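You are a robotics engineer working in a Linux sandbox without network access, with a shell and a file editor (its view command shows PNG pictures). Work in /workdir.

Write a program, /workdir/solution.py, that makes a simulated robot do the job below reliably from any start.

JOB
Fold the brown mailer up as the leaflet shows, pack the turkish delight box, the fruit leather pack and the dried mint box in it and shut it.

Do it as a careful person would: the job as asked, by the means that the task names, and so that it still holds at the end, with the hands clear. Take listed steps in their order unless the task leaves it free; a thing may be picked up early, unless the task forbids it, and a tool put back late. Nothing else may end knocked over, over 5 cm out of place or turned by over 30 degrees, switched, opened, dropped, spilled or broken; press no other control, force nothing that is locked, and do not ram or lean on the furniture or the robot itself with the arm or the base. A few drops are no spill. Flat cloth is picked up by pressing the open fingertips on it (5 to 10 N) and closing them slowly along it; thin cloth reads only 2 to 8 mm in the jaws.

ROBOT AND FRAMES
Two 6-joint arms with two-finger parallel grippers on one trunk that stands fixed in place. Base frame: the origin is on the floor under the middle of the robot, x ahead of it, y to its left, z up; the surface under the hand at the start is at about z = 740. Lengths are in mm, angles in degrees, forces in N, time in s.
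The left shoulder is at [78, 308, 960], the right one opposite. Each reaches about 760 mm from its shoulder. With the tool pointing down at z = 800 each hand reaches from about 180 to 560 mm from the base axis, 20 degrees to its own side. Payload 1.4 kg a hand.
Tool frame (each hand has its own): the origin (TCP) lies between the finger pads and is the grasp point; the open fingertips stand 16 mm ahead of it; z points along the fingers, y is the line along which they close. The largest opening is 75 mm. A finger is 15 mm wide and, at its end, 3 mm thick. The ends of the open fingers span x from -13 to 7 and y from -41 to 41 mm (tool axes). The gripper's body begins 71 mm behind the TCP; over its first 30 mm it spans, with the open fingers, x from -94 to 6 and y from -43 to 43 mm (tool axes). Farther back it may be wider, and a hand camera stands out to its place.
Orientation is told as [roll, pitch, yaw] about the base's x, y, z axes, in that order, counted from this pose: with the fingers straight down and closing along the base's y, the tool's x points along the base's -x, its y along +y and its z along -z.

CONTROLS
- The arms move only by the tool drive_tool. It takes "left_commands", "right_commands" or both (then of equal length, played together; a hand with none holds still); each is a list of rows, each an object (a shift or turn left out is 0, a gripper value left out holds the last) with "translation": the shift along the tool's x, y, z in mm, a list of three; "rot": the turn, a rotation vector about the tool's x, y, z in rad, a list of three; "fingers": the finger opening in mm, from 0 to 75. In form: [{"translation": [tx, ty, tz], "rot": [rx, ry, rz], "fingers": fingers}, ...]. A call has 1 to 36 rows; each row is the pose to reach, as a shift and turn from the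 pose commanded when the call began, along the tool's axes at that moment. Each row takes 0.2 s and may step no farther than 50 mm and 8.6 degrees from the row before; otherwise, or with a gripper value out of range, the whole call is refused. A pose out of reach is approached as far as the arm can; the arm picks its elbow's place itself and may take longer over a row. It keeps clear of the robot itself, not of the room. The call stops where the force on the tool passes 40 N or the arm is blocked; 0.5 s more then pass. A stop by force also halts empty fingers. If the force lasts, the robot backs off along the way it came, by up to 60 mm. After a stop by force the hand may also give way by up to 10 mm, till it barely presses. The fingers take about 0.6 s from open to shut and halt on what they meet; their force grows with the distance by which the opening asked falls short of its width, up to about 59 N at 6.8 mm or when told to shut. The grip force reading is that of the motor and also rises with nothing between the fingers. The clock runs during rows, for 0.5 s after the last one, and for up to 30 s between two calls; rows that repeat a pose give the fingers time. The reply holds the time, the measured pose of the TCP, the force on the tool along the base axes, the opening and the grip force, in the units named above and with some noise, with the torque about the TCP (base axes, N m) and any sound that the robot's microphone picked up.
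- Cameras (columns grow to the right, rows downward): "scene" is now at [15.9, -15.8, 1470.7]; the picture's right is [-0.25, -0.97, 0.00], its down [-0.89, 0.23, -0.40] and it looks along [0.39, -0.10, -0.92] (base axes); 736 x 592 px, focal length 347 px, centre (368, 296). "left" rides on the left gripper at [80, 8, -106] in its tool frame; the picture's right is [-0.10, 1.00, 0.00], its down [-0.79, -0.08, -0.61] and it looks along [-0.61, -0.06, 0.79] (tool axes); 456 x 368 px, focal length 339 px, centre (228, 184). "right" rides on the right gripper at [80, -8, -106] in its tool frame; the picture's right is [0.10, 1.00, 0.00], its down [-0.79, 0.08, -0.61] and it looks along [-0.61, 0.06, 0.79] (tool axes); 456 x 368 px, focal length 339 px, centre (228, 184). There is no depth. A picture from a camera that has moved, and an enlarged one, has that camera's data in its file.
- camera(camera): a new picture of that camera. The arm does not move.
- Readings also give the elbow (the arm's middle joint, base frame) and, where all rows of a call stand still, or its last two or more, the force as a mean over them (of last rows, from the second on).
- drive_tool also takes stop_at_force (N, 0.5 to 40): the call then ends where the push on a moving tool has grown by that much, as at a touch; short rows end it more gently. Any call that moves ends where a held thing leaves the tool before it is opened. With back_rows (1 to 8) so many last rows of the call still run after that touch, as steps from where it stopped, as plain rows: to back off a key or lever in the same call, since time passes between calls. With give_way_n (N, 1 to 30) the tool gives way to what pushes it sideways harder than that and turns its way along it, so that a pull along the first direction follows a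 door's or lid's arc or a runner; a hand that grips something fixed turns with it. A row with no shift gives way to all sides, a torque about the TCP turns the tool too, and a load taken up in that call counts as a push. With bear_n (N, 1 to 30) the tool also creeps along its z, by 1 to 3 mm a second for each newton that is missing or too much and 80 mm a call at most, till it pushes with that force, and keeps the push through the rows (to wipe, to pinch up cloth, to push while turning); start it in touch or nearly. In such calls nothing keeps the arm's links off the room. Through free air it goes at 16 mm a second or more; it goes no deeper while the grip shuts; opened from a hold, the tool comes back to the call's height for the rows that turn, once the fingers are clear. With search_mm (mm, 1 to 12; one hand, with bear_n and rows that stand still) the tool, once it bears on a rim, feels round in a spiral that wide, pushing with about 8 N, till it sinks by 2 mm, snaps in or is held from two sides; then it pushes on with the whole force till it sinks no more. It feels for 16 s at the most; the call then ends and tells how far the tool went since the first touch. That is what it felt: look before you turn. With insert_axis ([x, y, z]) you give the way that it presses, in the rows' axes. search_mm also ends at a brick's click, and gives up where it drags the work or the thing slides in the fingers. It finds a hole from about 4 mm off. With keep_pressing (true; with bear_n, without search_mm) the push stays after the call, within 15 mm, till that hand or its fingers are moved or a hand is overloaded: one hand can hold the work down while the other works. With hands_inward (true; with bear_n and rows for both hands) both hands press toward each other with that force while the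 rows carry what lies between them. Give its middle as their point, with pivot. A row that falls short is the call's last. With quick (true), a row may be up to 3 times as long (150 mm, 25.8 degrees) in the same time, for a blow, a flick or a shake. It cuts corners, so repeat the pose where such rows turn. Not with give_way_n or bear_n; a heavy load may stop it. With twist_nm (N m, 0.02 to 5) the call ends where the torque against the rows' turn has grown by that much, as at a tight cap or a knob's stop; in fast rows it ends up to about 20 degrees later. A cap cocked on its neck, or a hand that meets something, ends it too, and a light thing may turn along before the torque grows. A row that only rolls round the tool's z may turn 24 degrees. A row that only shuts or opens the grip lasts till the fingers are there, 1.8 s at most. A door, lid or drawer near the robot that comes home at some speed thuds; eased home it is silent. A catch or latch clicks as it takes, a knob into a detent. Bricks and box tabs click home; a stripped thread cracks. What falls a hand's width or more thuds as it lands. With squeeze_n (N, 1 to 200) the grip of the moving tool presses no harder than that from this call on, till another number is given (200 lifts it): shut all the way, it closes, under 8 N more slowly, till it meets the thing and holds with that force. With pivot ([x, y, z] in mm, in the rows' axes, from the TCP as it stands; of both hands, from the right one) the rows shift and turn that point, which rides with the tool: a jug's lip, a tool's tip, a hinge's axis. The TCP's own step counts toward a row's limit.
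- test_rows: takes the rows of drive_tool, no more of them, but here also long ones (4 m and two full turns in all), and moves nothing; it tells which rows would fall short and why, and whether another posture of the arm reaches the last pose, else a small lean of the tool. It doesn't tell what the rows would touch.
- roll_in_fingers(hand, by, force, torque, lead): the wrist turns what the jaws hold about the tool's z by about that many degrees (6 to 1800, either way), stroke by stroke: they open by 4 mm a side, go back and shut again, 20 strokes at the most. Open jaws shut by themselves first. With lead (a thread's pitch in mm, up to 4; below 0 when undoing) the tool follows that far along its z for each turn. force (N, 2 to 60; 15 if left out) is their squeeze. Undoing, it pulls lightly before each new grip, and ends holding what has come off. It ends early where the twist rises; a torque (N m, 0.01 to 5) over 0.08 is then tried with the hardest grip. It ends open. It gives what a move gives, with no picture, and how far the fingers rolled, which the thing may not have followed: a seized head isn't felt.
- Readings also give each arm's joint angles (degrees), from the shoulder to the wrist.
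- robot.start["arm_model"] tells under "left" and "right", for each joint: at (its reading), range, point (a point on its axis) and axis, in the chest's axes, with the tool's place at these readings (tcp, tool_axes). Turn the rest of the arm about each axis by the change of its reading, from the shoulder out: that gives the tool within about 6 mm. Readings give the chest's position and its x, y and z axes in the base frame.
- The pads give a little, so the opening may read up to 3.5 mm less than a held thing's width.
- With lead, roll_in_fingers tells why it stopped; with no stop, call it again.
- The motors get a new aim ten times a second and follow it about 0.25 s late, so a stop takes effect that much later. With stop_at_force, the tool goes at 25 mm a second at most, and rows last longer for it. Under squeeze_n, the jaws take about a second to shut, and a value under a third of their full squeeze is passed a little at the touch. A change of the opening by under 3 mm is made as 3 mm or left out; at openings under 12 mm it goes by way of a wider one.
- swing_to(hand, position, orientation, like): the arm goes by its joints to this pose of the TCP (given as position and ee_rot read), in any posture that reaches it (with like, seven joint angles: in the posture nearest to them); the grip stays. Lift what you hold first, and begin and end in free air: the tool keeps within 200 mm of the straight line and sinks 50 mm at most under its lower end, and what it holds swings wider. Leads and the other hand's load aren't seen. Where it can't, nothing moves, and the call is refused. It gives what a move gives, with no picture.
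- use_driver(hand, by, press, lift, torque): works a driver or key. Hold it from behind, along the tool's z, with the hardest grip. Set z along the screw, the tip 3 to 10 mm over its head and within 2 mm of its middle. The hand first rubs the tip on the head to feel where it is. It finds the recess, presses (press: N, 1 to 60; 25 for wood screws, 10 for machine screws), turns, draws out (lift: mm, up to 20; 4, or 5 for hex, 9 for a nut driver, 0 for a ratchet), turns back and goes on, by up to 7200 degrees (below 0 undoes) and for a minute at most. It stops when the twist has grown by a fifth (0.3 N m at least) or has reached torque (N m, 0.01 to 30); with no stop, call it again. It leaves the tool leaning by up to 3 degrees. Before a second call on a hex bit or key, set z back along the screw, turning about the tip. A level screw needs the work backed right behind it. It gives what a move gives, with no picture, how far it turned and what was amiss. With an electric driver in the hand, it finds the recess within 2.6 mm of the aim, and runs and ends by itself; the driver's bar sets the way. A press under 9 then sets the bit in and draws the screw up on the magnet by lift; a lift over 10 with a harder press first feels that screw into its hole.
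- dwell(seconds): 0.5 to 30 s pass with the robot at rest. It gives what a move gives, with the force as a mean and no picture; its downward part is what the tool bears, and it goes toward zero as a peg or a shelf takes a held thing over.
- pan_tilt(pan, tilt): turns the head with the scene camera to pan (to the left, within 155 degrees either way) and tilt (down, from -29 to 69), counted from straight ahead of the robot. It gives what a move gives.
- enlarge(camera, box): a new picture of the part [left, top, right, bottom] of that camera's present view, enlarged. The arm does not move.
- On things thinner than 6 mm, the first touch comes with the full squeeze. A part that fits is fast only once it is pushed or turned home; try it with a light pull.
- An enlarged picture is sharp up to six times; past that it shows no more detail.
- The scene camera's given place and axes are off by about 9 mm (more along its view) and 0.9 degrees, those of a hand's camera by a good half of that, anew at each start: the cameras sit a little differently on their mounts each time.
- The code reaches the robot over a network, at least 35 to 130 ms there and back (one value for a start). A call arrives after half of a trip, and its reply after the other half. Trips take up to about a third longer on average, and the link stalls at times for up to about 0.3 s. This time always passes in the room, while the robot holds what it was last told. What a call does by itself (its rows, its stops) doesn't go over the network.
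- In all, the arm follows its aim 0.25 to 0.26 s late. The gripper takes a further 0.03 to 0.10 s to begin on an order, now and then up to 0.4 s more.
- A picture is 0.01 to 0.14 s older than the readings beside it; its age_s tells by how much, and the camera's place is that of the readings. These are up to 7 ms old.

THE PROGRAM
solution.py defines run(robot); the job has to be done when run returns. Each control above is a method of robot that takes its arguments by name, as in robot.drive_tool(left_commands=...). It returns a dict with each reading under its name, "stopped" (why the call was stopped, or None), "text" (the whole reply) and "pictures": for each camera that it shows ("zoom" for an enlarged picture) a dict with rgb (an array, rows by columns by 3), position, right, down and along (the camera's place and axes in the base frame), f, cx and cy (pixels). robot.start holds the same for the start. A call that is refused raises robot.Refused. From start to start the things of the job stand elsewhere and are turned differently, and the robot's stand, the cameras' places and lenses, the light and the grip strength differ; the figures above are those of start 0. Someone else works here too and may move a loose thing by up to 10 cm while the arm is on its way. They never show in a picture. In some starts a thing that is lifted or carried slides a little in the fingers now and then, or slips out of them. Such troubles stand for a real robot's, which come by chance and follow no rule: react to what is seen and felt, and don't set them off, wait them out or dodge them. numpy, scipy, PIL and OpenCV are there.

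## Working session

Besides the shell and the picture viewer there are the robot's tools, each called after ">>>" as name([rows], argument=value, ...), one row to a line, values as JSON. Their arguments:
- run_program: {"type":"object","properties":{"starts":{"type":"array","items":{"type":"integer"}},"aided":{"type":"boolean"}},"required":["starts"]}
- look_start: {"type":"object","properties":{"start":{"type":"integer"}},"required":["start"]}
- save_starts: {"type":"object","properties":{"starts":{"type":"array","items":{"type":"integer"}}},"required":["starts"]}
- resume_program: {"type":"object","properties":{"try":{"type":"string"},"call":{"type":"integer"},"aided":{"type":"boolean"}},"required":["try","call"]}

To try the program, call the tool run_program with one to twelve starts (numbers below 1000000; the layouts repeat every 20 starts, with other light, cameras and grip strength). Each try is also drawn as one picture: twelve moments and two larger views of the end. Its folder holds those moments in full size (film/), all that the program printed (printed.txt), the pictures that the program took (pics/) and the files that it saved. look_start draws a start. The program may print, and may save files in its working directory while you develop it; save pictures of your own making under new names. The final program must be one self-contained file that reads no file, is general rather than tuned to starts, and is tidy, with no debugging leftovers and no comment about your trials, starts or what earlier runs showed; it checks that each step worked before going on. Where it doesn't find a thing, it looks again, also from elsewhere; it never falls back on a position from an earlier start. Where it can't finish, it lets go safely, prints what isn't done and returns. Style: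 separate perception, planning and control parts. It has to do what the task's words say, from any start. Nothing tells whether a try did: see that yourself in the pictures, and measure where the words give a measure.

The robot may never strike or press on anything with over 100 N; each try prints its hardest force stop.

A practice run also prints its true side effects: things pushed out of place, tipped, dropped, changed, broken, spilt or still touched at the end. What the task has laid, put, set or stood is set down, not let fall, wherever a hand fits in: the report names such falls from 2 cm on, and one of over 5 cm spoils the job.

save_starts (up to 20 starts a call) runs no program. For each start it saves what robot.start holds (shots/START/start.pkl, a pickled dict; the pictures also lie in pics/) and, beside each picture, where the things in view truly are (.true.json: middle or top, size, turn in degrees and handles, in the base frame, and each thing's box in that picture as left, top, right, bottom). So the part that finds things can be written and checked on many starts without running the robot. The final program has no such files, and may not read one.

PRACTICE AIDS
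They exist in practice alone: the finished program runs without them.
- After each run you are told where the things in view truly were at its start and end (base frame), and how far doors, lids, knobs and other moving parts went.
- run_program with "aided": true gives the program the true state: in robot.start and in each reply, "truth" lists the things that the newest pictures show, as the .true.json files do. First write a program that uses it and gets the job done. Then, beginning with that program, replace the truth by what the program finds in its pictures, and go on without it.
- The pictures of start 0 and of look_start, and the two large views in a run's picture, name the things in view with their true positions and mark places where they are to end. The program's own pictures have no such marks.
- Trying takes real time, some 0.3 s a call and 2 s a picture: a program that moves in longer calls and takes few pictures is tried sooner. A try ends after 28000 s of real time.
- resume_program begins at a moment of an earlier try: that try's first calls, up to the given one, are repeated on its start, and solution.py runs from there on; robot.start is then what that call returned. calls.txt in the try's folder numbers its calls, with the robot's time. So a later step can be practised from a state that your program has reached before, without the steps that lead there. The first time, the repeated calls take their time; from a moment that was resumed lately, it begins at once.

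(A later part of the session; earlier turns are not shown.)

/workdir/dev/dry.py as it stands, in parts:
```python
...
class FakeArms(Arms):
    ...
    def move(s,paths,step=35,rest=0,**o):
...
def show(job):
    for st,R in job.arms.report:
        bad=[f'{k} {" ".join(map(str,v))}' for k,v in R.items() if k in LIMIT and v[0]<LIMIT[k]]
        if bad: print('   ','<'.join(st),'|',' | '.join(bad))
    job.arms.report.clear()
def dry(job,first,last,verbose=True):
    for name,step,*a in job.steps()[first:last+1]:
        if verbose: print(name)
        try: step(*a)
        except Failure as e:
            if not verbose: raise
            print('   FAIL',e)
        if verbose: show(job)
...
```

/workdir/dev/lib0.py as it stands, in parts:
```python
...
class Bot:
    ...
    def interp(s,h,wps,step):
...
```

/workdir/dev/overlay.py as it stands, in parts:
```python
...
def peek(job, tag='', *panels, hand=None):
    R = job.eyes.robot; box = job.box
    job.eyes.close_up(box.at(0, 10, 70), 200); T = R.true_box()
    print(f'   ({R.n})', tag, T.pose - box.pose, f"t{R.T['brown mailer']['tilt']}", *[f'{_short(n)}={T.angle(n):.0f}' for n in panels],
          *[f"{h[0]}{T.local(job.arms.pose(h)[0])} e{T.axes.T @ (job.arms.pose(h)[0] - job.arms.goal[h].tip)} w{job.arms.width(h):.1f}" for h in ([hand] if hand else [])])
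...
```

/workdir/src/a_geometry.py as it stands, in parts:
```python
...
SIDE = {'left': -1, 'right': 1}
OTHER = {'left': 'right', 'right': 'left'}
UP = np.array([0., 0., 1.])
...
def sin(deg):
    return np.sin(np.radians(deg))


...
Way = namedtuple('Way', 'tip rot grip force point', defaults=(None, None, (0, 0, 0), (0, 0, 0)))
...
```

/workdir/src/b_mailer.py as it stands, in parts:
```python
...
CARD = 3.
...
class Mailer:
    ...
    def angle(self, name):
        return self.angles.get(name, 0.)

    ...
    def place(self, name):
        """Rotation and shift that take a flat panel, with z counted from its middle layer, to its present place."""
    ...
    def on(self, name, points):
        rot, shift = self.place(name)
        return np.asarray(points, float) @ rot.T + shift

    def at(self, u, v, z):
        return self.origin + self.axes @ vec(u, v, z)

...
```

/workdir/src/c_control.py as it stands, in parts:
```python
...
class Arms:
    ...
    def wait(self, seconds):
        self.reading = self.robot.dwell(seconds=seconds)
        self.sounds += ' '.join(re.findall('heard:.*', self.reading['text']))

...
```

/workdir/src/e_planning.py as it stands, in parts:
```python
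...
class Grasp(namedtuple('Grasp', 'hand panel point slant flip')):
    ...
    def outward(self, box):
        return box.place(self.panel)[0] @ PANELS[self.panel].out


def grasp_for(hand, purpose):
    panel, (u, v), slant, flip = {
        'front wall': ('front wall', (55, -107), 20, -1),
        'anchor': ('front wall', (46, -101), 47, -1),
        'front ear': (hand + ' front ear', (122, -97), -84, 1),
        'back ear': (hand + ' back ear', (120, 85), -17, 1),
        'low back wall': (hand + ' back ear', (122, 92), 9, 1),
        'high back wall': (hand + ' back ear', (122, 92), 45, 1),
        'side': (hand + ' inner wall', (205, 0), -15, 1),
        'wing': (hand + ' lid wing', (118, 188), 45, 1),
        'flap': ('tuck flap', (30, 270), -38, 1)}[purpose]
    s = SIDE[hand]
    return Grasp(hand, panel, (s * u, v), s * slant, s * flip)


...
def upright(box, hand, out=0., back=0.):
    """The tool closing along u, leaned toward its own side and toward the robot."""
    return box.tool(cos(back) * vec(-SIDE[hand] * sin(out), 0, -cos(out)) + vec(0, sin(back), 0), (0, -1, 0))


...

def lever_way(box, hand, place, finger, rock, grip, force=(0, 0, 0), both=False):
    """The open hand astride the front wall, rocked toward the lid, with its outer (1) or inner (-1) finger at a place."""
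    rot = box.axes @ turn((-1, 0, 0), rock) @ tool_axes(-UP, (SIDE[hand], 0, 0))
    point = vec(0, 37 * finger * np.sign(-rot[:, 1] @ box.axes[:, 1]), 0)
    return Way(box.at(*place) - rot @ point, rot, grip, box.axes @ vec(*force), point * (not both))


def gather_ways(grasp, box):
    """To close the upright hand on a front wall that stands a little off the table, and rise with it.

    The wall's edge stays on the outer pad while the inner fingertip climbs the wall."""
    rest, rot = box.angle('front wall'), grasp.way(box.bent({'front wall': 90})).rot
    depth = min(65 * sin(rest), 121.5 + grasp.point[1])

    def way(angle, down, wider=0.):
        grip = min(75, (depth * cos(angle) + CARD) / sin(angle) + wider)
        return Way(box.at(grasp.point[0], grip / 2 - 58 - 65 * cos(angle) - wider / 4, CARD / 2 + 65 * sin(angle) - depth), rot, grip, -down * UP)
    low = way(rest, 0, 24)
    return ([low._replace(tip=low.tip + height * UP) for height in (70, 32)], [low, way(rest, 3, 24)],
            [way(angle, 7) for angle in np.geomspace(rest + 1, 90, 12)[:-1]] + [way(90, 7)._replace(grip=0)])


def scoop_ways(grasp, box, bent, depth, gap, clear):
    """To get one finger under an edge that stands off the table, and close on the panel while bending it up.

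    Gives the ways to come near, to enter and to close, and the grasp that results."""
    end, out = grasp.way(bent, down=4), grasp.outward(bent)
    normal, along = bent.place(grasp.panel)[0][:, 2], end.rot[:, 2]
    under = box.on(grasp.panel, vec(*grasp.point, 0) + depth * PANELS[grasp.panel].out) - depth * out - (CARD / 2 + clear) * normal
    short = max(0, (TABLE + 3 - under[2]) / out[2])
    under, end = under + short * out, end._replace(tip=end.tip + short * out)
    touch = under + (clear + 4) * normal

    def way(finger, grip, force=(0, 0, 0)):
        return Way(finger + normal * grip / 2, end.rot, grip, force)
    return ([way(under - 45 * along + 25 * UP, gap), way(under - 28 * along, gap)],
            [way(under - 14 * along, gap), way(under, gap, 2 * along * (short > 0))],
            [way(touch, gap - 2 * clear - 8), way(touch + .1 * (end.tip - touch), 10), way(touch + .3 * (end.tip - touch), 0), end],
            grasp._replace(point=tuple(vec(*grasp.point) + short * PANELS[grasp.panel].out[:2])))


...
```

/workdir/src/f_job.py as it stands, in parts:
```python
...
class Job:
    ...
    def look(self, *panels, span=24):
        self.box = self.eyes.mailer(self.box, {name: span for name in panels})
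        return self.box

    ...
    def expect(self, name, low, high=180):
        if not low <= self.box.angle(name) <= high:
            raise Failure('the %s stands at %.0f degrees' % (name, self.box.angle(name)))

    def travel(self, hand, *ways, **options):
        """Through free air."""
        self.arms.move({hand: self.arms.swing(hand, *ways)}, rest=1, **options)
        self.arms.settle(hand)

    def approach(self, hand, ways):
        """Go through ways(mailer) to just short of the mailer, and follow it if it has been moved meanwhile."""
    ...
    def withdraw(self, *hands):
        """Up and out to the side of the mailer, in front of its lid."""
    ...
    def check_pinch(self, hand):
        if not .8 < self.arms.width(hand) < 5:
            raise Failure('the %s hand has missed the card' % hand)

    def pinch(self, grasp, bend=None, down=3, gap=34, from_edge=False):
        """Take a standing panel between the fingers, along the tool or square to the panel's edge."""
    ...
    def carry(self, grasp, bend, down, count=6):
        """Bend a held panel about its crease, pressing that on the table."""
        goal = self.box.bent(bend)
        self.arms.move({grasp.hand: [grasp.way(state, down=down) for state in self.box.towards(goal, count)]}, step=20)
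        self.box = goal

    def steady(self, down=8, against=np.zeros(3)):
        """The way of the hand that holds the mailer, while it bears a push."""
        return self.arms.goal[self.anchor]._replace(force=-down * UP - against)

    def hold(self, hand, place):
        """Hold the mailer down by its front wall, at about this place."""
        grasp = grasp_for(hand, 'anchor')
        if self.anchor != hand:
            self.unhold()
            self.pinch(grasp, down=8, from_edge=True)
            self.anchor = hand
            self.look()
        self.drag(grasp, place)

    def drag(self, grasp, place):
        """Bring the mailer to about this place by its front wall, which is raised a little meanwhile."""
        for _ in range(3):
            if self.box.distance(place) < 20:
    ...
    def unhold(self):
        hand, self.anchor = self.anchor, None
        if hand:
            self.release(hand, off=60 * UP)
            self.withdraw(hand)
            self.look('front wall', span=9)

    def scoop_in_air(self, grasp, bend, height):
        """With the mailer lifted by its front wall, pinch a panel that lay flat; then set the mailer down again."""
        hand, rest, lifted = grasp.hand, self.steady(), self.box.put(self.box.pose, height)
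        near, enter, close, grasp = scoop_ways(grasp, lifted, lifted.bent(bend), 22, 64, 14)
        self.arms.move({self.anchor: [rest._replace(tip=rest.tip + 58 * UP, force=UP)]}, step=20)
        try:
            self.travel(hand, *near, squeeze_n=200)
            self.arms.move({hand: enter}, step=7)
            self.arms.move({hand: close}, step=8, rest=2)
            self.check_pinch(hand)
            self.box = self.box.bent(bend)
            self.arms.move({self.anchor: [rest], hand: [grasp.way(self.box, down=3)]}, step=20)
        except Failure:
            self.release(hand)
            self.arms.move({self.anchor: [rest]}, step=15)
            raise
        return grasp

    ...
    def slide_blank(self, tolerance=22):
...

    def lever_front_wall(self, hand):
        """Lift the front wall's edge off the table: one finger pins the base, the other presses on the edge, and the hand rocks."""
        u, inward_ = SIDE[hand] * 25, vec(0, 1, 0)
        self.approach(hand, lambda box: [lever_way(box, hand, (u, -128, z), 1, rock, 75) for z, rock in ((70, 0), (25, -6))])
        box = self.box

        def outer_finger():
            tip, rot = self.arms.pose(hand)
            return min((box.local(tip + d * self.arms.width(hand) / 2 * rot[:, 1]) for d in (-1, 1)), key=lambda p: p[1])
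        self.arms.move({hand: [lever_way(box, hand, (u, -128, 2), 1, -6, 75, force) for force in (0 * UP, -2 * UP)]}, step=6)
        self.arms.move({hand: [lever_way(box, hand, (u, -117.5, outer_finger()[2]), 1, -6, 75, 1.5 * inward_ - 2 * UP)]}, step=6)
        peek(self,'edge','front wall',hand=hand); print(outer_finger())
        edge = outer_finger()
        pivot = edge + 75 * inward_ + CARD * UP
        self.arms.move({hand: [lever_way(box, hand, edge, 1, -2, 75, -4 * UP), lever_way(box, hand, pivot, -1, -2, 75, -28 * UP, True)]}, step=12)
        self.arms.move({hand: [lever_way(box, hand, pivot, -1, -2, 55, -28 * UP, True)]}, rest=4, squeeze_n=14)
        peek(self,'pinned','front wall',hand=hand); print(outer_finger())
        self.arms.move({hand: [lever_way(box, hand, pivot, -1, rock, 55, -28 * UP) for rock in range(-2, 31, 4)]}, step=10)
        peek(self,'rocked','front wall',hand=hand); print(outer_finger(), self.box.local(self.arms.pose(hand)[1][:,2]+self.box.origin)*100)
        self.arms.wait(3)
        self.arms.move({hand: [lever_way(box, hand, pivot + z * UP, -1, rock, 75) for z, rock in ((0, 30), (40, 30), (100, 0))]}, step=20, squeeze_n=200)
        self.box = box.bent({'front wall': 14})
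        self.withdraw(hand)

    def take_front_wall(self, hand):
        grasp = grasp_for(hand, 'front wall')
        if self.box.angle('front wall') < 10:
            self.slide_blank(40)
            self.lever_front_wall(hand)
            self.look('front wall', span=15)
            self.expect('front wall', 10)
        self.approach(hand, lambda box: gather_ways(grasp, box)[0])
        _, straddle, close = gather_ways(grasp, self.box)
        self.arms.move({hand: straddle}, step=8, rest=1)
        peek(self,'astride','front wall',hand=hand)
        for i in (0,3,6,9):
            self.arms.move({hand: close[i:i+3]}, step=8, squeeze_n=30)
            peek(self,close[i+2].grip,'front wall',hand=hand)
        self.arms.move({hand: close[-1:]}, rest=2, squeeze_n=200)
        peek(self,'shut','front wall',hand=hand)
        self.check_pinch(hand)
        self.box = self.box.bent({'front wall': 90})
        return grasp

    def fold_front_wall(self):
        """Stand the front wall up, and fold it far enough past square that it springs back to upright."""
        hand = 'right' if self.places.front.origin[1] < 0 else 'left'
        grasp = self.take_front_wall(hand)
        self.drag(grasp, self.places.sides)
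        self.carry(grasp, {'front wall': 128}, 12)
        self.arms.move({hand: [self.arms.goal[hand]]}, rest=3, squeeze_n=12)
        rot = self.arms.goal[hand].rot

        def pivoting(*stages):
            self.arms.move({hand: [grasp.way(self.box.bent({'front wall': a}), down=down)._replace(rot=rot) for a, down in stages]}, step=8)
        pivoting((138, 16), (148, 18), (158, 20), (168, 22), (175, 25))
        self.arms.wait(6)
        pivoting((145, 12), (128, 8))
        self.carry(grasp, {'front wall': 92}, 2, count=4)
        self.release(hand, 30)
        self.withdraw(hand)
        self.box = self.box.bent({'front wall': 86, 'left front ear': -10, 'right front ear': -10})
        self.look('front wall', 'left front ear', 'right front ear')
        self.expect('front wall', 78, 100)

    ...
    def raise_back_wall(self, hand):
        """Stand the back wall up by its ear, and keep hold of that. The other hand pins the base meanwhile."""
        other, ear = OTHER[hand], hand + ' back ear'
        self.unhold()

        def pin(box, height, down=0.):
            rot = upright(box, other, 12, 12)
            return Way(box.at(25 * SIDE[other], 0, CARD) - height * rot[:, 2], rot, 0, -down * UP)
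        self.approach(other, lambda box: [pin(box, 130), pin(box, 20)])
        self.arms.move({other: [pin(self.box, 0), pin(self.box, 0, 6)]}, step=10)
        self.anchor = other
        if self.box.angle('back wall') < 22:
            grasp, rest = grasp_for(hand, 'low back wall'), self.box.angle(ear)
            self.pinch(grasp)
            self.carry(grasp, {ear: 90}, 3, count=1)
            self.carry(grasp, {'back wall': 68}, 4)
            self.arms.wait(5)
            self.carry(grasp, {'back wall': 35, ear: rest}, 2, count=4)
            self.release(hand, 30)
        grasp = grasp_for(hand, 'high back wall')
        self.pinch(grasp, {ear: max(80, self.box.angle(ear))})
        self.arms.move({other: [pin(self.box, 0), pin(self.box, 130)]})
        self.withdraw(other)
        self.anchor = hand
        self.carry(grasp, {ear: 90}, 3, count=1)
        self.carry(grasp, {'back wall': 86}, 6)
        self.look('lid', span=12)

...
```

```bash
cd /workdir; cat dev/overlay.py mk.sh dev/dry.py dev/load.py z.sh; ls dev/patch.py; sed -n 298,314p src/f_job.py
```

```text
# ---------------------------------------------------------------- development overlay
import pickle, zlib, base64, sys, time, traceback
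np.set_printoptions(precision=1, suppress=True, linewidth=200)
def _enc(o):
    if isinstance(o, View): return ('View', dict(place=o.place, axes=o.axes, f=o.f, centre=o.centre, light=np.zeros(o.light.shape, np.uint8)))
    if isinstance(o, Mailer): return ('Mailer', (*o.pose, o.angles, o.origin[2] - TABLE))
    if isinstance(o, Proxy): return ('robot', None)
    if isinstance(o, tuple) and hasattr(o, '_fields'): return ('nt', type(o).__name__, [_enc(x) for x in o])
    if isinstance(o, (Job, Arms, Eyes, Table, Linkage)): return ('obj', type(o).__name__, {k: _enc(v) for k, v in vars(o).items() if k != 'reading' and not (isinstance(o, Eyes) and k == 'arms')})
    if isinstance(o, dict): return ('dict', {k: _enc(v) for k, v in o.items()})
    if isinstance(o, (list, tuple)): return (type(o).__name__, [_enc(x) for x in o])
    return ('raw', o)
def _dec(e, robot):
    k = e[0]
    if k == 'View': v = View.__new__(View); vars(v).update(e[1]); return v
    if k == 'Mailer': return Mailer(*e[1])
    if k == 'robot': return robot
    if k == 'nt':
        o = globals()[e[1]](*[_dec(x, robot) for x in e[2]])
        return [i for i in ITEMS if i.name == o.name][0] if e[1] == 'Item' else o
    if k == 'obj': c = globals()[e[1]]; o = c.__new__(c); vars(o).update({n: _dec(v, robot) for n, v in e[2].items()}); return o
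    if k == 'dict': return {n: _dec(v, robot) for n, v in e[1].items()}
    if k in ('list', 'tuple'): return {'list': list, 'tuple': tuple}[k](_dec(x, robot) for x in e[1])
    return e[1]
class Proxy:
    def __init__(s, robot):
        s._r, s.start, s.Refused, s.n, s.T, s.new, s.pic, s.frame, s.time, s.npic = robot, robot.start, robot.Refused, 0, {}, {}, None, None, robot.start['time_s'], 0
        s.note(robot.start)
    def note(s, r):
        s.time = r.get('time_s', s.time)
        if r.get('pictures'):
            s.new = {t['name']: t for t in r.get('truth', [])}; s.T.update(s.new)
    def __getattr__(s, name):
        def call(**k):
            s.n += 1; r = getattr(s._r, name)(**k); s.note(r)
            if name in ('camera', 'enlarge'): s.pic = list(r['pictures'].values())[0]
            if r.get('stopped'): print('   STOP', s.n, _where(), r['stopped'][:110])
            for h in re.findall('heard:.*', r.get('text', '')): print('   ', s.n, h[:60])
            return r
        return call
    def true_box(s):
        m = s.T['brown mailer']; p = vec(*m['centre'][:2], m['yaw'])
        if s.frame is not None:
            a, b = s.frame; d = b[2] - a[2]; p = vec(*(b[:2] + turn(UP, d)[:2, :2] @ (p[:2] - a[:2])), p[2] + d)
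        return Mailer(*p, {n[13:]: t['now'] for n, t in s.T.items() if 'now' in t and n.startswith('brown mailer ')})
def _where():
    f, st = sys._getframe(1), []
    while f and f.f_code.co_name not in ('attempt', 'run'):
        if f.f_code.co_name not in ('call', '_play', 'move', '_mailer', 'look', '<dictcomp>', 'peek'): st.append(f'{f.f_code.co_name}:{f.f_lineno}')
        f = f.f_back
    return '<'.join(st[:3])
def _short(n): return {'front wall': 'F', 'back wall': 'B', 'lid': 'lid', 'tuck flap': 'tuck'}.get(n) or ''.join(w[0] for w in n.split())
def _record(eyes, box, panels, tag):
    R = eyes.robot; p = R.pic; R.npic += 1
    pickle.dump(dict(pic={**p, 'rgb': cv2.imencode('.png', np.asarray(p['rgb'], np.uint8))[1]}, turn=eyes.head_turn, shift=eyes.head_shift, box=_enc(box), panels=panels, tag=tag,
                     truth=_enc(R.true_box()) if R.T else None, tilt=R.T and R.T['brown mailer']['tilt'], goals=_enc({h: (*eyes.arms.pose(h), eyes.arms.width(h)) for h in HANDS}),
                     linkage=_enc(eyes.arms.linkage)), open(f'look{R.n:04d}.pkl', 'wb'))
_mailer0, _level0 = Eyes.mailer, Eyes.level_head
def _mailer(self, box, panels):
    R = self.robot; t0 = time.process_time(); found = None
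    if TRUST == 'truth' and R.T:
        self.close_up(box.at(0, 10, 90) if box.angle('back wall') > 45 else box.at(0, 70, 0), 250 if box.angle('back wall') > 45 else 300)
    else:
        try: found = _mailer0(self, box, panels)
        except Failure:
            if not R.T or TRUST == 'vision': _record(self, box, panels, _where()); raise
    _record(self, box, panels, _where())
    if not R.T:
        print(f'  [{R.n}]', _where(), found.pose, *[f'{_short(n)}={found.angle(n):.0f}' for n in panels]); return found
    T = R.true_box(); A = {n: T.angle(n) for n in panels}
    if 'lid' in A and 'back wall' not in A: A['lid'] += T.angle('back wall') - box.angle('back wall')
    true = box.put(T.pose).bent(A); note = ''
    if found is not None:
        e = found.pose - true.pose; ea = {n: found.angle(n) - true.angle(n) for n in panels}
        bad = found.distance(true) > 6 or any(abs(v) > 8 for v in ea.values())
        note = f"{'BAD' if bad else 'err'} {e} " + ' '.join(f'{_short(n)}{v:+.0f}' for n, v in ea.items())
        if bad and TRUST == 'check': found = None
    elif TRUST != 'truth': note = 'UNSEEN'
    print(f'  [{R.n}]', _where(), T.pose, f"t{R.T['brown mailer']['tilt']}", *[f'{_short(n)}={T.angle(n):.0f}' for n in PANELS if n in panels or abs(T.angle(n) - box.angle(n)) > 7], note)
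    return found or true
def _level(self, box):
    R = self.robot; box = _level0(self, box)
    if R.T:
        m = R.T['brown mailer']; R.frame = vec(*m['centre'][:2], m['yaw']), box.pose; print('  head', self.head_turn, self.head_shift, 'frame', box.pose - R.frame[0], box.pose)
    return box
Eyes.mailer, Eyes.level_head = _mailer, _level
def peek(job, tag='', *panels, hand=None):
    R = job.eyes.robot; box = job.box
    job.eyes.close_up(box.at(0, 10, 70), 200); T = R.true_box()
    print(f'   ({R.n})', tag, T.pose - box.pose, f"t{R.T['brown mailer']['tilt']}", *[f'{_short(n)}={T.angle(n):.0f}' for n in panels],
          *[f"{h[0]}{T.local(job.arms.pose(h)[0])} e{T.axes.T @ (job.arms.pose(h)[0] - job.arms.goal[h].tip)} w{job.arms.width(h):.1f}" for h in ([hand] if hand else [])])
def run(robot):
    R = Proxy(robot)
    if STATE:
        e, R.n, R.frame, T = pickle.loads(zlib.decompress(base64.b64decode(STATE))); R.T = {**T, **R.T}
        job = _dec(e, R); job.eyes.arms = job.arms; job.arms.reading = robot.start; job.eyes.robot = R
    else: job = Job(R)
    steps = job.steps()
    try:
        for i in range(FIRST, LAST + 1):
            print(f'{i} {steps[i][0]} t={R.time:.0f}')
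            if RETRY: ok = job.attempt(*steps[i])
            else:
                try: steps[i][1](*steps[i][2:]); ok = True
                except Failure as f: print('FAILED', f, _where(), [f'{x.name}:{x.lineno}' for x in traceback.extract_tb(f.__traceback__)[1:4]]); ok = False
            if not ok: break
            job.arms.wait(.5)
            open(f'state{i + 1}_{R.n}.txt', 'wb').write(base64.b64encode(zlib.compress(pickle.dumps((_enc(job), R.n, R.frame, R.T)))))
            if i == 0:
                pickle.dump((job.table._inside, job.table._free, job.box.pose, job.items), open('table.pkl', 'wb')); print('  places', *[p.pose for p in job.places if isinstance(p, Mailer)], *job.items.values())
            if i == 3:
                for h in HANDS: print('  ', h, len(job.eyes.sightings[h]), job.arms.linkage[h].zero, job.arms.linkage[h].shoulder - job.arms.nominal[h].shoulder, job.eyes.mount_turn[h])
        else: print('REACHED', LAST, f't={R.time:.0f}')
        if job.box is not None and LAST > 0: job.eyes.close_up(job.box.at(0, 10, 60), 220)
    finally:
        if AWAY: R.pan_tilt(pan=150, tilt=-29); R.camera(camera='scene')
#!/bin/bash
# mk.sh            : the final program
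# mk.sh first last trust retry [try] : with the development overlay; resumes from that try's state before step `first`
cd /workdir; cat src/*.py > solution.py
if [ -n "$1" ]; then
 cat dev/overlay.py >> solution.py; echo "FIRST, LAST, TRUST, RETRY, AWAY = $1, $2, '$3', $4, ${AWAY:-0}" >> solution.py
 if [ -n "$5" ]; then f=$(ls runs/$5*/state$1_*.txt | head -1); echo "STATE = b'$(cat $f)'" >> solution.py; echo "resume $f"; else echo "STATE = None" >> solution.py; fi
 [ -f dev/patch.py ] && cat dev/patch.py >> solution.py
fi
python3 -m py_compile solution.py
"""dry run of the job with an ideal world: reach, arm-arm gap, trunk, table and card clearance"""
exec(open('/workdir/dev/load.py').read())
from scipy.spatial import cKDTree
import warnings; warnings.simplefilter('ignore')
_s=open('/workdir/dev/shape.py').read().split('\n',1)[1]
_s=_s.replace("q=inverse(hand,tip,rot)","q=NOM[hand].inverse(tip,rot)").replace("shoulder(hand)","NOM[hand].shoulder"); NOM={h:Linkage(h) for h in HANDS}; exec(_s)
def _fill(p,d=6):
    o=p.outline; lo,hi=o.min(0),o.max(0); G=np.stack(np.meshgrid(np.arange(lo[0],hi[0],d),np.arange(lo[1],hi[1],d),[0.]),-1).reshape(-1,3); G=list(G[inside(o,G)>0])
    for a,b in zip(o,np.roll(o,-1,0)): G+=list(np.linspace(a,b,int(np.linalg.norm(b-a)/4)+2))
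    return np.array(G)
FILL={n:_fill(p) for n,p in PANELS.items()}
class Rob:
    def __init__(s,st): s.start=dict(st)
    def drive_tool(s,**k): return dict(s.start,stopped=None,text='')
    dwell=drive_tool
class Any(float):
    __lt__=__gt__=__le__=__ge__=lambda s,o: True
class FakeArms(Arms):
    job=None; report=None; fine=3; cards=True
    def joints(s,h): return s.linkage[h].solve(s.goal[h]) if hasattr(s,'goal') else s.motors(h)
    def width(s,h):
        f=sys._getframe(1); n=f.f_code.co_name
        if n in('grip','set_down'): return f.f_locals['item'].size[1]-1
        return 9. if n=='lock_side' else max(2,s.goal[h].grip) if hasattr(s,'goal') else 75
    def move(s,paths,step=35,rest=0,**o):
        aims={h:s._aims(h,s._steps(h,p,step)) for h,p in paths.items()}; n=max(len(a) for a in aims.values()); R={}
        def note(k,v,*w):
            if v<R.get(k,(1e9,))[0]: R[k]=(round(v),*w)
        st=[]; f=sys._getframe(1)
        while f and f.f_code.co_name not in('attempt','dry','<module>'): st.append(f'{f.f_code.co_name}:{f.f_lineno}'); f=f.f_back
        free=st[0].split(':')[0] in('travel','withdraw','park'); box=s.job.box
        if free and box is not None and s.cards and not any('scoop_in' in x for x in st): card={k:box.on(k,FILL[k]) for k in PANELS}
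        else: card={}
        for i in sorted(set(list(range(0,n,s.fine))+[n-1])):
            cur={h:(aims[h][min(i,len(aims[h])-1)] if h in aims else (*s.command[h],s.goal[h])) for h in HANDS}
            P={h:parts(h,c[0],c[1],c[2].grip) for h,c in cur.items()}; g=gap(P['left'],P['right'])
            if len(g)>1: note('ARMS',g[0]-(20 if 'fore' in g or 'j4' in g else 0),*g[1:],f'{i}/{n}')
            for h in aims:
                for k,Q in P[h].items():
                    if k!='fore': note('PLATE',np.hypot(np.maximum(Q[:,0]-150,0),np.maximum(abs(Q[:,2]-885)-15,0)).min(),h,k,f'{i}/{n}')
                w=cur[h][2]; q=s.linkage[h].solve(w); tip,rot,_=s.linkage[h].forward(q); note('LEAN',-np.linalg.norm(spin_of(rot.T@w.rot)),h,f'{i}/{n}')
                m=np.minimum(q-JOINT_RANGE[:,0],JOINT_RANGE[:,1]-q); note('JOINT',m.min(),h,int(m.argmin()+1))
                for k,Q in parts(h,tip,rot,w.grip).items():
                    if k!='fing': note('TABLE',Q[:,2].min()-740,h,k,f'{i}/{n}')
                    if card and k not in('fore','j4'):
                        t=cKDTree(Q)
                        for c,X in card.items(): note('CARD',min(99,t.query(X,distance_upper_bound=30)[0].min()-1.5),h,k,c,f'{i}/{n}')
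        s.report.append((st,R))
        super().move(paths,step,rest,**o); s.sounds='click click'
LIMIT=dict(ARMS=22,PLATE=22,TABLE=12,LEAN=-1.5,CARD=5)
class FakeEyes:
    def __init__(s,job): s.job=job; s.sightings={h:[] for h in HANDS}
    def mailer(s,box,panels): return box
    def blank(s): return s.job.box
    def level_head(s,b): return b
    def sight_blank(s,h,b): s.sightings[h].append(0); return np.zeros(9)
    def item(s,it): return s.job.items[it.name]
    def from_hand(s,h): return s.job
class Open:
    inside=free=lambda s,p: 99.
ST7=shot(7)[0]
def make(pose,places,angles=None,fine=3):
    job=Job.__new__(Job); job.arms=FakeArms(Rob(ST7)); job.arms.job=job; job.arms.report=[]; job.arms.fine=fine; job.eyes=FakeEyes(job); job.anchor=None; job.packed=[]
    job.box=Mailer(*pose,angles); job.table=Open(); job.places=Places(*[Mailer(*p) for p in places]); job.items={it.name:vec(x,400,90) for it,x in zip(ITEMS,(320,410,500))}
    for h in HANDS: job.arms.goal[h]=parked(NOM[h])._replace(force=np.zeros(3),point=np.zeros(3)); job.arms.command[h]=job.arms.goal[h][:2]
    return job
def find_item(job,it,floor=0): return job.items[it.name].copy()
def show(job):
    for st,R in job.arms.report:
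        bad=[f'{k} {" ".join(map(str,v))}' for k,v in R.items() if k in LIMIT and v[0]<LIMIT[k]]
        if bad: print('   ','<'.join(st),'|',' | '.join(bad))
    job.arms.report.clear()
def dry(job,first,last,verbose=True):
    for name,step,*a in job.steps()[first:last+1]:
        if verbose: print(name)
        try: step(*a)
        except Failure as e:
            if not verbose: raise
            print('   FAIL',e)
        if verbose: show(job)
if __name__=='__main__':
    P=eval(sys.argv[1]); dry(make(P[0],P),int(sys.argv[2]),int(sys.argv[3]))
import glob,pickle,json,sys,time
for _f in sorted(glob.glob('/workdir/src/*.py')): exec(compile(open(_f).read(),_f,'exec'))
np.set_printoptions(precision=1, suppress=True, linewidth=200)
def tile(ims,cols,size=None,name='/workdir/tmp/a.png'):
    size=size or ims[0].shape[1::-1]
    ims=[cv2.resize(np.ascontiguousarray(i).astype(np.uint8),size,interpolation=cv2.INTER_AREA) for i in ims]; ims+=[ims[0]*0]*(-len(ims)%cols)
    cv2.imwrite(name,np.vstack([np.hstack(ims[i:i+cols]) for i in range(0,len(ims),cols)])[:,:,::-1])
def draw(view,box):
    im=view.rgb.astype(np.uint8).copy(); im[view.clear==0]//=2; o=Outline(view,box)
    for p,t,g in zip(o.pixels(view,box),o.on_table,o.groove): cv2.circle(im,(int(p[0]*8),int(p[1]*8)),10,(0,0,255) if g else (255,0,0) if t else (0,255,0),-1,cv2.LINE_AA,3)
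    return im
def shot(k):
    return pickle.load(open(f'/workdir/shots/{k}/start.pkl','rb')),{t['name']:t for t in json.load(open(f'/workdir/shots/{k}/pics/000_scene.true.json'))['things']}
#!/bin/bash
# z.sh [run number] [cols] [scale] [sed selection]
d=$(ls -d runs/${1:-}* | tail -1)
python3 dev/mont.py tmp/a.png ${2:-3} ${3:-0.6} $(ls $d/pics/*zoom.png | sed -n "${4:-p}")
            if self.box.distance(goal) < tolerance:
                return
            spots, route = drag_points(linkage, self.table, self.box, goal), drag_route(self.table, self.box, goal)
            if len(spots) == 1:
                route = [self.box.put((*state.pose[:2], self.box.yaw)) for state in route[:len(route) // 2 + 1]]

            def ways(box, height, down=0.):
                return {hand: pressing(linkage[hand], box.at(*spot) + height * UP, down) for hand, spot in spots.items()}
            self.arms.move({hand: self.arms.swing(hand, way) for hand, way in ways(self.box, 50).items()})
            if self.box.distance(self.look()) < 20:
                self.arms.move({hand: [way, way._replace(force=-8 * UP)] for hand, way in ways(self.box, 0).items()}, step=12, rest=1)
                self.arms.move({hand: [pressing(linkage[hand], b.at(*spot), 8, 3 * unit(b.at(*spot) - a.at(*spot)))
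                                       for a, b in zip([self.box] + route, route)] for hand, spot in spots.items()}, step=12, rest=2)
                self.arms.move({hand: [way, way._replace(tip=way.tip + 70 * UP)] for hand, way in ways(route[-1], 0).items()}, step=15)
            self.park(*spots)
        raise Failure('the blank does not follow the fingers')
```

```bash
cd /workdir; python3 - <<'E'
import re
p='src/e_planning.py'; s=open(p).read()
a=s.index('def lever_way'); b=s.index('def scoop_ways')
open('dev/old_lever.py','w').write(s[a:b])
s=s[:a]+'''def pin_way(box, hand, place, lean, height=0., down=0.):
    """The shut fingers on the base."""
    rot = upright(box, hand, *lean)
    return Way(box.at(SIDE[hand] * place[0], place[1], CARD) - height * rot[:, 2], rot, 0, -down * UP)


def edge_way(grasp, box, angle, depth, gap, force=(0, 0, 0), off=0.):
    """The outer finger against the front wall's edge and so far past it, with the tool as it is for the wall at 80 degrees.

    The force is counted from the robot's side of the wall: toward the crease, square to the wall, and down."""
    end, bent = box.bent({grasp.panel: 80}), box.bent({grasp.panel: angle})
    normal = end.place(grasp.panel)[0][:, 2]
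    finger = bent.on(grasp.panel, (grasp.point[0], -121.5, -CARD / 2)) - depth * grasp.outward(end) - off * normal
    return Way(finger + gap / 2 * normal, grasp.way(end).rot, gap,
               np.dot(force, [-grasp.outward(bent), bent.place(grasp.panel)[0][:, 2], -UP]), (0, 0, 0))


'''+s[b:]
s=s.replace("'front wall': ('front wall', (55, -107), 20, -1)","'front wall': ('front wall', (30, -107), 25, -1)")
open(p,'w').write(s)
p='src/f_job.py'; s=open(p).read()
a=s.index('    def lever_front_wall'); b=s.index('    def fold_front_wall')
open('dev/old_lever.py','a').write(s[a:b])
s=s[:a]+'''    def lift_front_wall(self, grasp):
        """Raise the front wall by the friction of a finger on its edge, and pinch it. The other hand pins the base."""
        hand, rest = grasp.hand, self.box.angle('front wall')
        self.pin(OTHER[hand], (20, -15), (25, 0), 20)
        box, depth = self.look(), min(14, 65 * sin(rest))

        def way(*arguments, **options):
            return edge_way(grasp, box, *arguments, **options)
        self.travel(hand, way(rest, depth - 70, 46, off=-2), way(rest, depth - 20, 46, off=6))
        self.arms.move({hand: [way(rest, depth, 46, off=9), way(rest, depth, 46, (0, 0, 2), off=9)]}, step=6, rest=1)
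        peek(self,'down','front wall',hand=hand)
        self.arms.move({hand: [way(rest, depth, 46, (0, 0, 2)), way(rest, depth, 46, (7, 0, 2))]}, step=5, rest=1)
        peek(self,'edge','front wall',hand=hand)
        for a in np.linspace(rest, 80, 11)[1:]:
            self.arms.move({hand: [way(a, np.interp(a, (30, 65), (depth, 14.5)), np.interp(a, (30, 70), (46, 20)), (np.interp(a, (35, 65), (7, 0)), min(3.3, (a - rest) / 4), 0))]}, step=6)
            peek(self,a,'front wall',hand=hand)
        self.box = box.bent({'front wall': 80})
        self.arms.move({hand: [grasp.way(self.box), grasp.way(self.box, down=4)]}, step=8, rest=2)
        peek(self,'shut','front wall',hand=hand)
        self.check_pinch(hand)
        self.unpin()

'''+s[b:]
s=s.replace('''        grasp = self.take_front_wall(hand)
''','''        grasp = grasp_for(hand, 'front wall')
        if self.box.angle('front wall') < 50:
            self.lift_front_wall(grasp)
        else:
            self.pinch(grasp, from_edge=True)
        self.carry(grasp, {'front wall': 90}, 6, count=1)
''')
s=s.replace('''    def scoop_in_air(''','''    def pin(self, hand, place, lean, down):
        """Hold the mailer down with the shut fingers on its base."""
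        self.approach(hand, lambda box: [pin_way(box, hand, place, lean, height) for height in (130, 20)])
        self.arms.move({hand: [pin_way(self.box, hand, place, lean, 0, force) for force in (0, down)]}, step=10)
        self.anchor = hand

    def unpin(self):
        hand, self.anchor = self.anchor, None
        way = self.arms.goal[hand]._replace(force=0 * UP)
        self.arms.move({hand: [way, way._replace(tip=way.tip - 130 * way.rot[:, 2])]}, step=25)
        self.withdraw(hand)

    def scoop_in_air(''')
s=s.replace('''        self.unhold()

        def pin(box, height, down=0.):
            rot = upright(box, other, 12, 12)
            return Way(box.at(25 * SIDE[other], 0, CARD) - height * rot[:, 2], rot, 0, -down * UP)
        self.approach(other, lambda box: [pin(box, 130), pin(box, 20)])
        self.arms.move({other: [pin(self.box, 0), pin(self.box, 0, 6)]}, step=10)
        self.anchor = other
''','''        self.unhold()
        self.pin(other, (25, 0), (12, 12), 6)
''')
s=s.replace('''        self.arms.move({other: [pin(self.box, 0), pin(self.box, 130)]})
        self.withdraw(other)
        self.anchor = hand''','''        self.unpin()
        self.anchor = hand''')
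open(p,'w').write(s)
p='dev/dry.py'; s=open(p).read()
s=s.replace("def show(job):","def peek(*a,**k): pass\ndef show(job):"); open(p,'w').write(s)
E
for P in "(350,0,-90)" "(375,-30,-90)" "(432,-120,-90)"; do echo $P; python3 dev/dry.py "[$P,(350,0,-90),(385,0,-90)]" 4 4; done
```

```text
(350,0,-90)
fold the front wall
    travel:64<lift_front_wall:350<fold_front_wall:369 | PLATE 10 left fing 15/18
(375,-30,-90)
fold the front wall
(432,-120,-90)
fold the front wall
```

```bash
cd /workdir; ./mk.sh 4 4 truth 0 084_start0
```

```text
resume runs/084_start0/state4_157.txt
```

>>> resume_program(try="runs/084_start0", call=157, aided=true)

```text
start 0: the program ran to its end; ended at 307 s after 32 calls; force stops 0; side effects: parcel is still touched; picture: runs/086_start0/film.png
truly, at the start (base frame, mm): brown mailer middle [317.0, -238.0, 741.0], turned -83.0 degrees; turkish delight box middle [453.0, 137.0, 751.0], turned -158.0 degrees; brown mailer inside top [321.0, -238.0, 743.0], turned -83.0 degrees; fruit leather pack middle [398.0, -13.0, 749.0], turned 68.0 degrees; dried mint box middle [286.0, 123.0, 749.0], turned -118.0 degrees; brown mailer front wall middle [229.0, -248.0, 741.0], turned to 0.0 degrees (shut 90.0, open 0.0); brown mailer back wall middle [406.0, -228.0, 741.0], turned to -0.0 degrees (shut 90.0, open 0.0); brown mailer right outer wall middle [332.0, -363.0, 741.0], turned to -0.0 degrees (shut 90.0, open 0.0); brown mailer left outer wall middle [302.0, -113.0, 741.0], turned to -0.0 degrees (shut 90.0, open 0.0); brown mailer right front ear middle [244.0, -363.0, 741.0], turned to -0.0 degrees (shut 90.0, open 0.0); brown mailer left front ear middle [217.0, -134.0, 741.0], turned to -0.0 degrees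 (shut 90.0, open 0.0); brown mailer right back ear middle [418.0, -342.0, 741.0], turned to 0.0 degrees (shut 90.0, open 0.0); brown mailer left back ear middle [391.0, -114.0, 741.0], turned to 0.0 degrees (shut 90.0, open 0.0); brown mailer right wall top middle [336.0, -399.0, 741.0], turned to 0.0 degrees (shut 90.0, open 0.0); brown mailer left wall top middle [298.0, -77.0, 741.0], turned to 0.0 degrees (shut 90.0, open 0.0); brown mailer lid middle [492.0, -218.0, 741.0], turned to -0.0 degrees (shut 90.0, open 0.0)
truly, at the end (base frame, mm): brown mailer middle [418.0, 89.0, 741.0], turned -94.0 degrees; brown mailer inside top [422.0, 89.0, 743.0], turned -94.0 degrees; fruit leather pack middle [319.0, 415.0, 749.0], turned 88.0 degrees; dried mint box middle [402.0, 398.0, 749.0], turned -92.0 degrees; brown mailer front wall middle [329.0, 95.0, 742.0], turned to 0.7 degrees (shut 90.0, open 0.0); brown mailer left front ear middle [338.0, 209.0, 742.0], turned to 0.0 degrees (shut 90.0, open 0.0); brown mailer right outer wall middle [409.0, -37.0, 742.0], turned to 0.0 degrees (shut 90.0, open 0.0); brown mailer back wall middle [507.0, 83.0, 742.0], turned to 0.0 degrees (shut 90.0, open 0.0); brown mailer right front ear middle [323.0, -20.0, 742.0], turned to 0.0 degrees (shut 90.0, open 0.0); brown mailer left outer wall middle [426.0, 215.0, 742.0], turned to 0.0 degrees (shut 90.0, open 0.0); brown mailer right back ear middle [497.0, -32.0, 742.0], turned to 0.1 degrees (shut 90.0, open 0.0); brown mailer right wall top middle [407.0, -73.0, 742.0], turned to 0.2 degrees (shut 90.0, open 0.0); brown mailer left wall top middle [428.0, 250.0, 742.0], turned to 0.0 degrees (shut 90.0, open 0.0); brown mailer right inner wall middle [405.0, -108.0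, 742.0], turned to -0.0 degrees (shut 90.0, open 0.0); brown mailer left back ear middle [513.0, 198.0, 742.0], turned to 0.1 degrees (shut 90.0, open 0.0); brown mailer left inner wall middle [431.0, 286.0, 742.0], turned to 0.0 degrees (shut 90.0, open 0.0)
truly, parts that move: brown mailer front wall turns from 90 (shut) to 0 (open) degrees: 0 at the start, 0 to 0.7 on the way, 0.7 at the end; brown mailer back wall turns from 90 (shut) to 0 (open) degrees: -0 at the start, -0 to -0 on the way, 0 at the end; brown mailer right outer wall turns from 90 (shut) to 0 (open) degrees: -0 at the start, -0 to -0 on the way, 0 at the end; brown mailer left outer wall turns from 90 (shut) to 0 (open) degrees: -0 at the start, -0 to -0 on the way, 0 at the end; brown mailer right front ear turns from 90 (shut) to 0 (open) degrees: -0 at the start, -0 to -0 on the way, 0 at the end; brown mailer left front ear turns from 90 (shut) to 0 (open) degrees: -0 at the start, -0 to -0 on the way, 0 at the end; brown mailer right back ear turns from 90 (shut) to 0 (open) degrees: 0 at the start, 0 to 0.1 on the way, 0.1 at the end; brown mailer left back ear turns from 90 (shut) to 0 (open) degrees: 0 at the start, 0 to 0.1 on the way, 0.1 at the end
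4 fold the front wall t=277
  [159] approach:1220<pin:1317<lift_front_wall:1493 [414.6  74.5 -91.1] t0 
  [161] lift_front_wall:1494<fold_front_wall:1517 [414.6  74.5 -91.1] t0 
   (164) down [0. 0. 0.] t0 F=0 l[ -29.6 -110.     7.8] e[ 0.4 -2.3  5.4] w45.0
   (166) edge [ 4. -1. -1.] t0 F=0 l[-30.2 -97.7   8.9] e[-1.   5.7  4.9] w45.4
   (168) 8.0 [ 8. -2. -3.] t0 F=1 l[-17.1 -58.   38.3] e[ 9.2 50.  25.2] w45.0
   (170) 16.0 [ 8. -2. -3.] t0 F=1 l[-13.3 -40.9  59.7] e[13.  65.4 37.7] w45.0
   (172) 24.0 [ 8. -2. -3.] t0 F=1 l[-17.3 -40.2  66. ] e[ 9.2 63.2 35.5] w45.0
   (174) 32.0 [ 8. -2. -3.] t0 F=1 l[-19.8 -41.   70. ] e[ 6.8 58.8 32.3] w45.0
   (176) 40.0 [ 8. -2. -3.] t0 F=1 l[-21.8 -45.7  69.2] e[ 5.  51.  27.7] w41.0
   (178) 48.0 [ 8. -2. -3.] t0 F=1 l[-22.8 -51.2  67.8] e[ 4.3 41.3 23.4] w34.9
   (180) 56.0 [ 8. -2. -3.] t0 F=1 l[-24.  -55.4  61.6] e[ 3.3 32.1 15.2] w29.2
   (182) 64.0 [ 8. -2. -3.] t0 F=1 l[-23.2 -52.5  62.7] e[ 4.4 29.2 15.2] w23.0
   (184) 72.0 [ 8. -2. -3.] t0 F=1 l[-23.9 -47.   65.1] e[ 4.1 28.3 14.8] w20.2
   (186) 80.0 [ 8. -2. -3.] t0 F=1 l[-25.4 -38.5  66.4] e[ 3.1 28.  13.7] w20.2
   (188) shut [ 8. -2. -3.] t0 F=1 l[-33.2 -84.4  47.9] e[-5.2 -9.5 -3.3] w0.0
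FAILED the left hand has missed the card  ['fold_front_wall:1517', 'lift_front_wall:1509', 'check_pinch:1263']
```

```bash
cd /workdir; python3 - <<'E'
old=open('dev/old_lever.py').read()
lw=old[:old.index('def gather_ways')]
lf=old[old.index('    def lever_front_wall'):old.index('    def take_front_wall')]
lf=''.join(l for l in lf.splitlines(True) if 'peek' not in l).replace('range(-2, 31, 4)','range(-2, 27, 4)').replace('((0, 30), (40, 30), (100, 0))','((0, 26), (40, 26), (100, 0))')
lf=lf.replace("        self.arms.wait(3)\n","        peek(self,'rocked','front wall',hand=hand)\n        self.arms.wait(3)\n")
p='src/e_planning.py'; s=open(p).read()
s=s.replace('def pin_way',lw+'def pin_way'); open(p,'w').write(s)
p='src/f_job.py'; s=open(p).read()
a=s.index('    def lift_front_wall'); b=s.index('    def fold_front_wall')
s=s[:a]+lf+'''    def lift_front_wall(self, grasp):
        """Raise the front wall with a finger behind its edge, and pinch it. The other hand pins the base."""
        hand, rest = grasp.hand, self.box.angle('front wall')
        self.pin(OTHER[hand], (20, -15), (25, 0), 18)
        box, depth = self.look(), min(14, 65 * sin(rest) - 1)

        def way(*arguments, **options):
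            return edge_way(grasp, box, *arguments, **options)
        self.travel(hand, way(rest, depth - 70, 46), way(rest, depth - 25, 46, off=9))
        self.arms.move({hand: [way(rest, depth, 46, off=9), way(rest, depth, 46)]}, step=6, rest=1)
        peek(self,'down','front wall',hand=hand)
        for a in np.linspace(rest, 80, 11):
            w = way(a, np.interp(a, (30, 65), (depth, 14.5)), np.interp(a, (30, 70), (46, 20)), (np.interp(a, (30, 60), (4, 0)), min(3, (a - rest) / 5), 0))
            self.arms.move({hand: [w], self.anchor: [self.steady(18, w.force * (1, 1, 0))]}, step=6)
            peek(self,a,'front wall',hand=hand)
        self.box = box.bent({'front wall': 80})
        self.arms.move({hand: [grasp.way(self.box), grasp.way(self.box, down=4)], self.anchor: [self.steady(18)]}, step=8, rest=2)
        peek(self,'shut','front wall',hand=hand)
        self.check_pinch(hand)
        self.unpin()

'''+s[b:]
s=s.replace('''        if self.box.angle('front wall') < 50:
''','''        if self.box.angle('front wall') < 8:
            self.slide_blank(40)
            self.lever_front_wall(hand)
            self.look('front wall', span=15)
            self.expect('front wall', 8)
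        if self.box.angle('front wall') < 50:
''')
open(p,'w').write(s)
E
./mk.sh 4 4 truth 0 084_start0
```

```text
resume runs/084_start0/state4_157.txt
```

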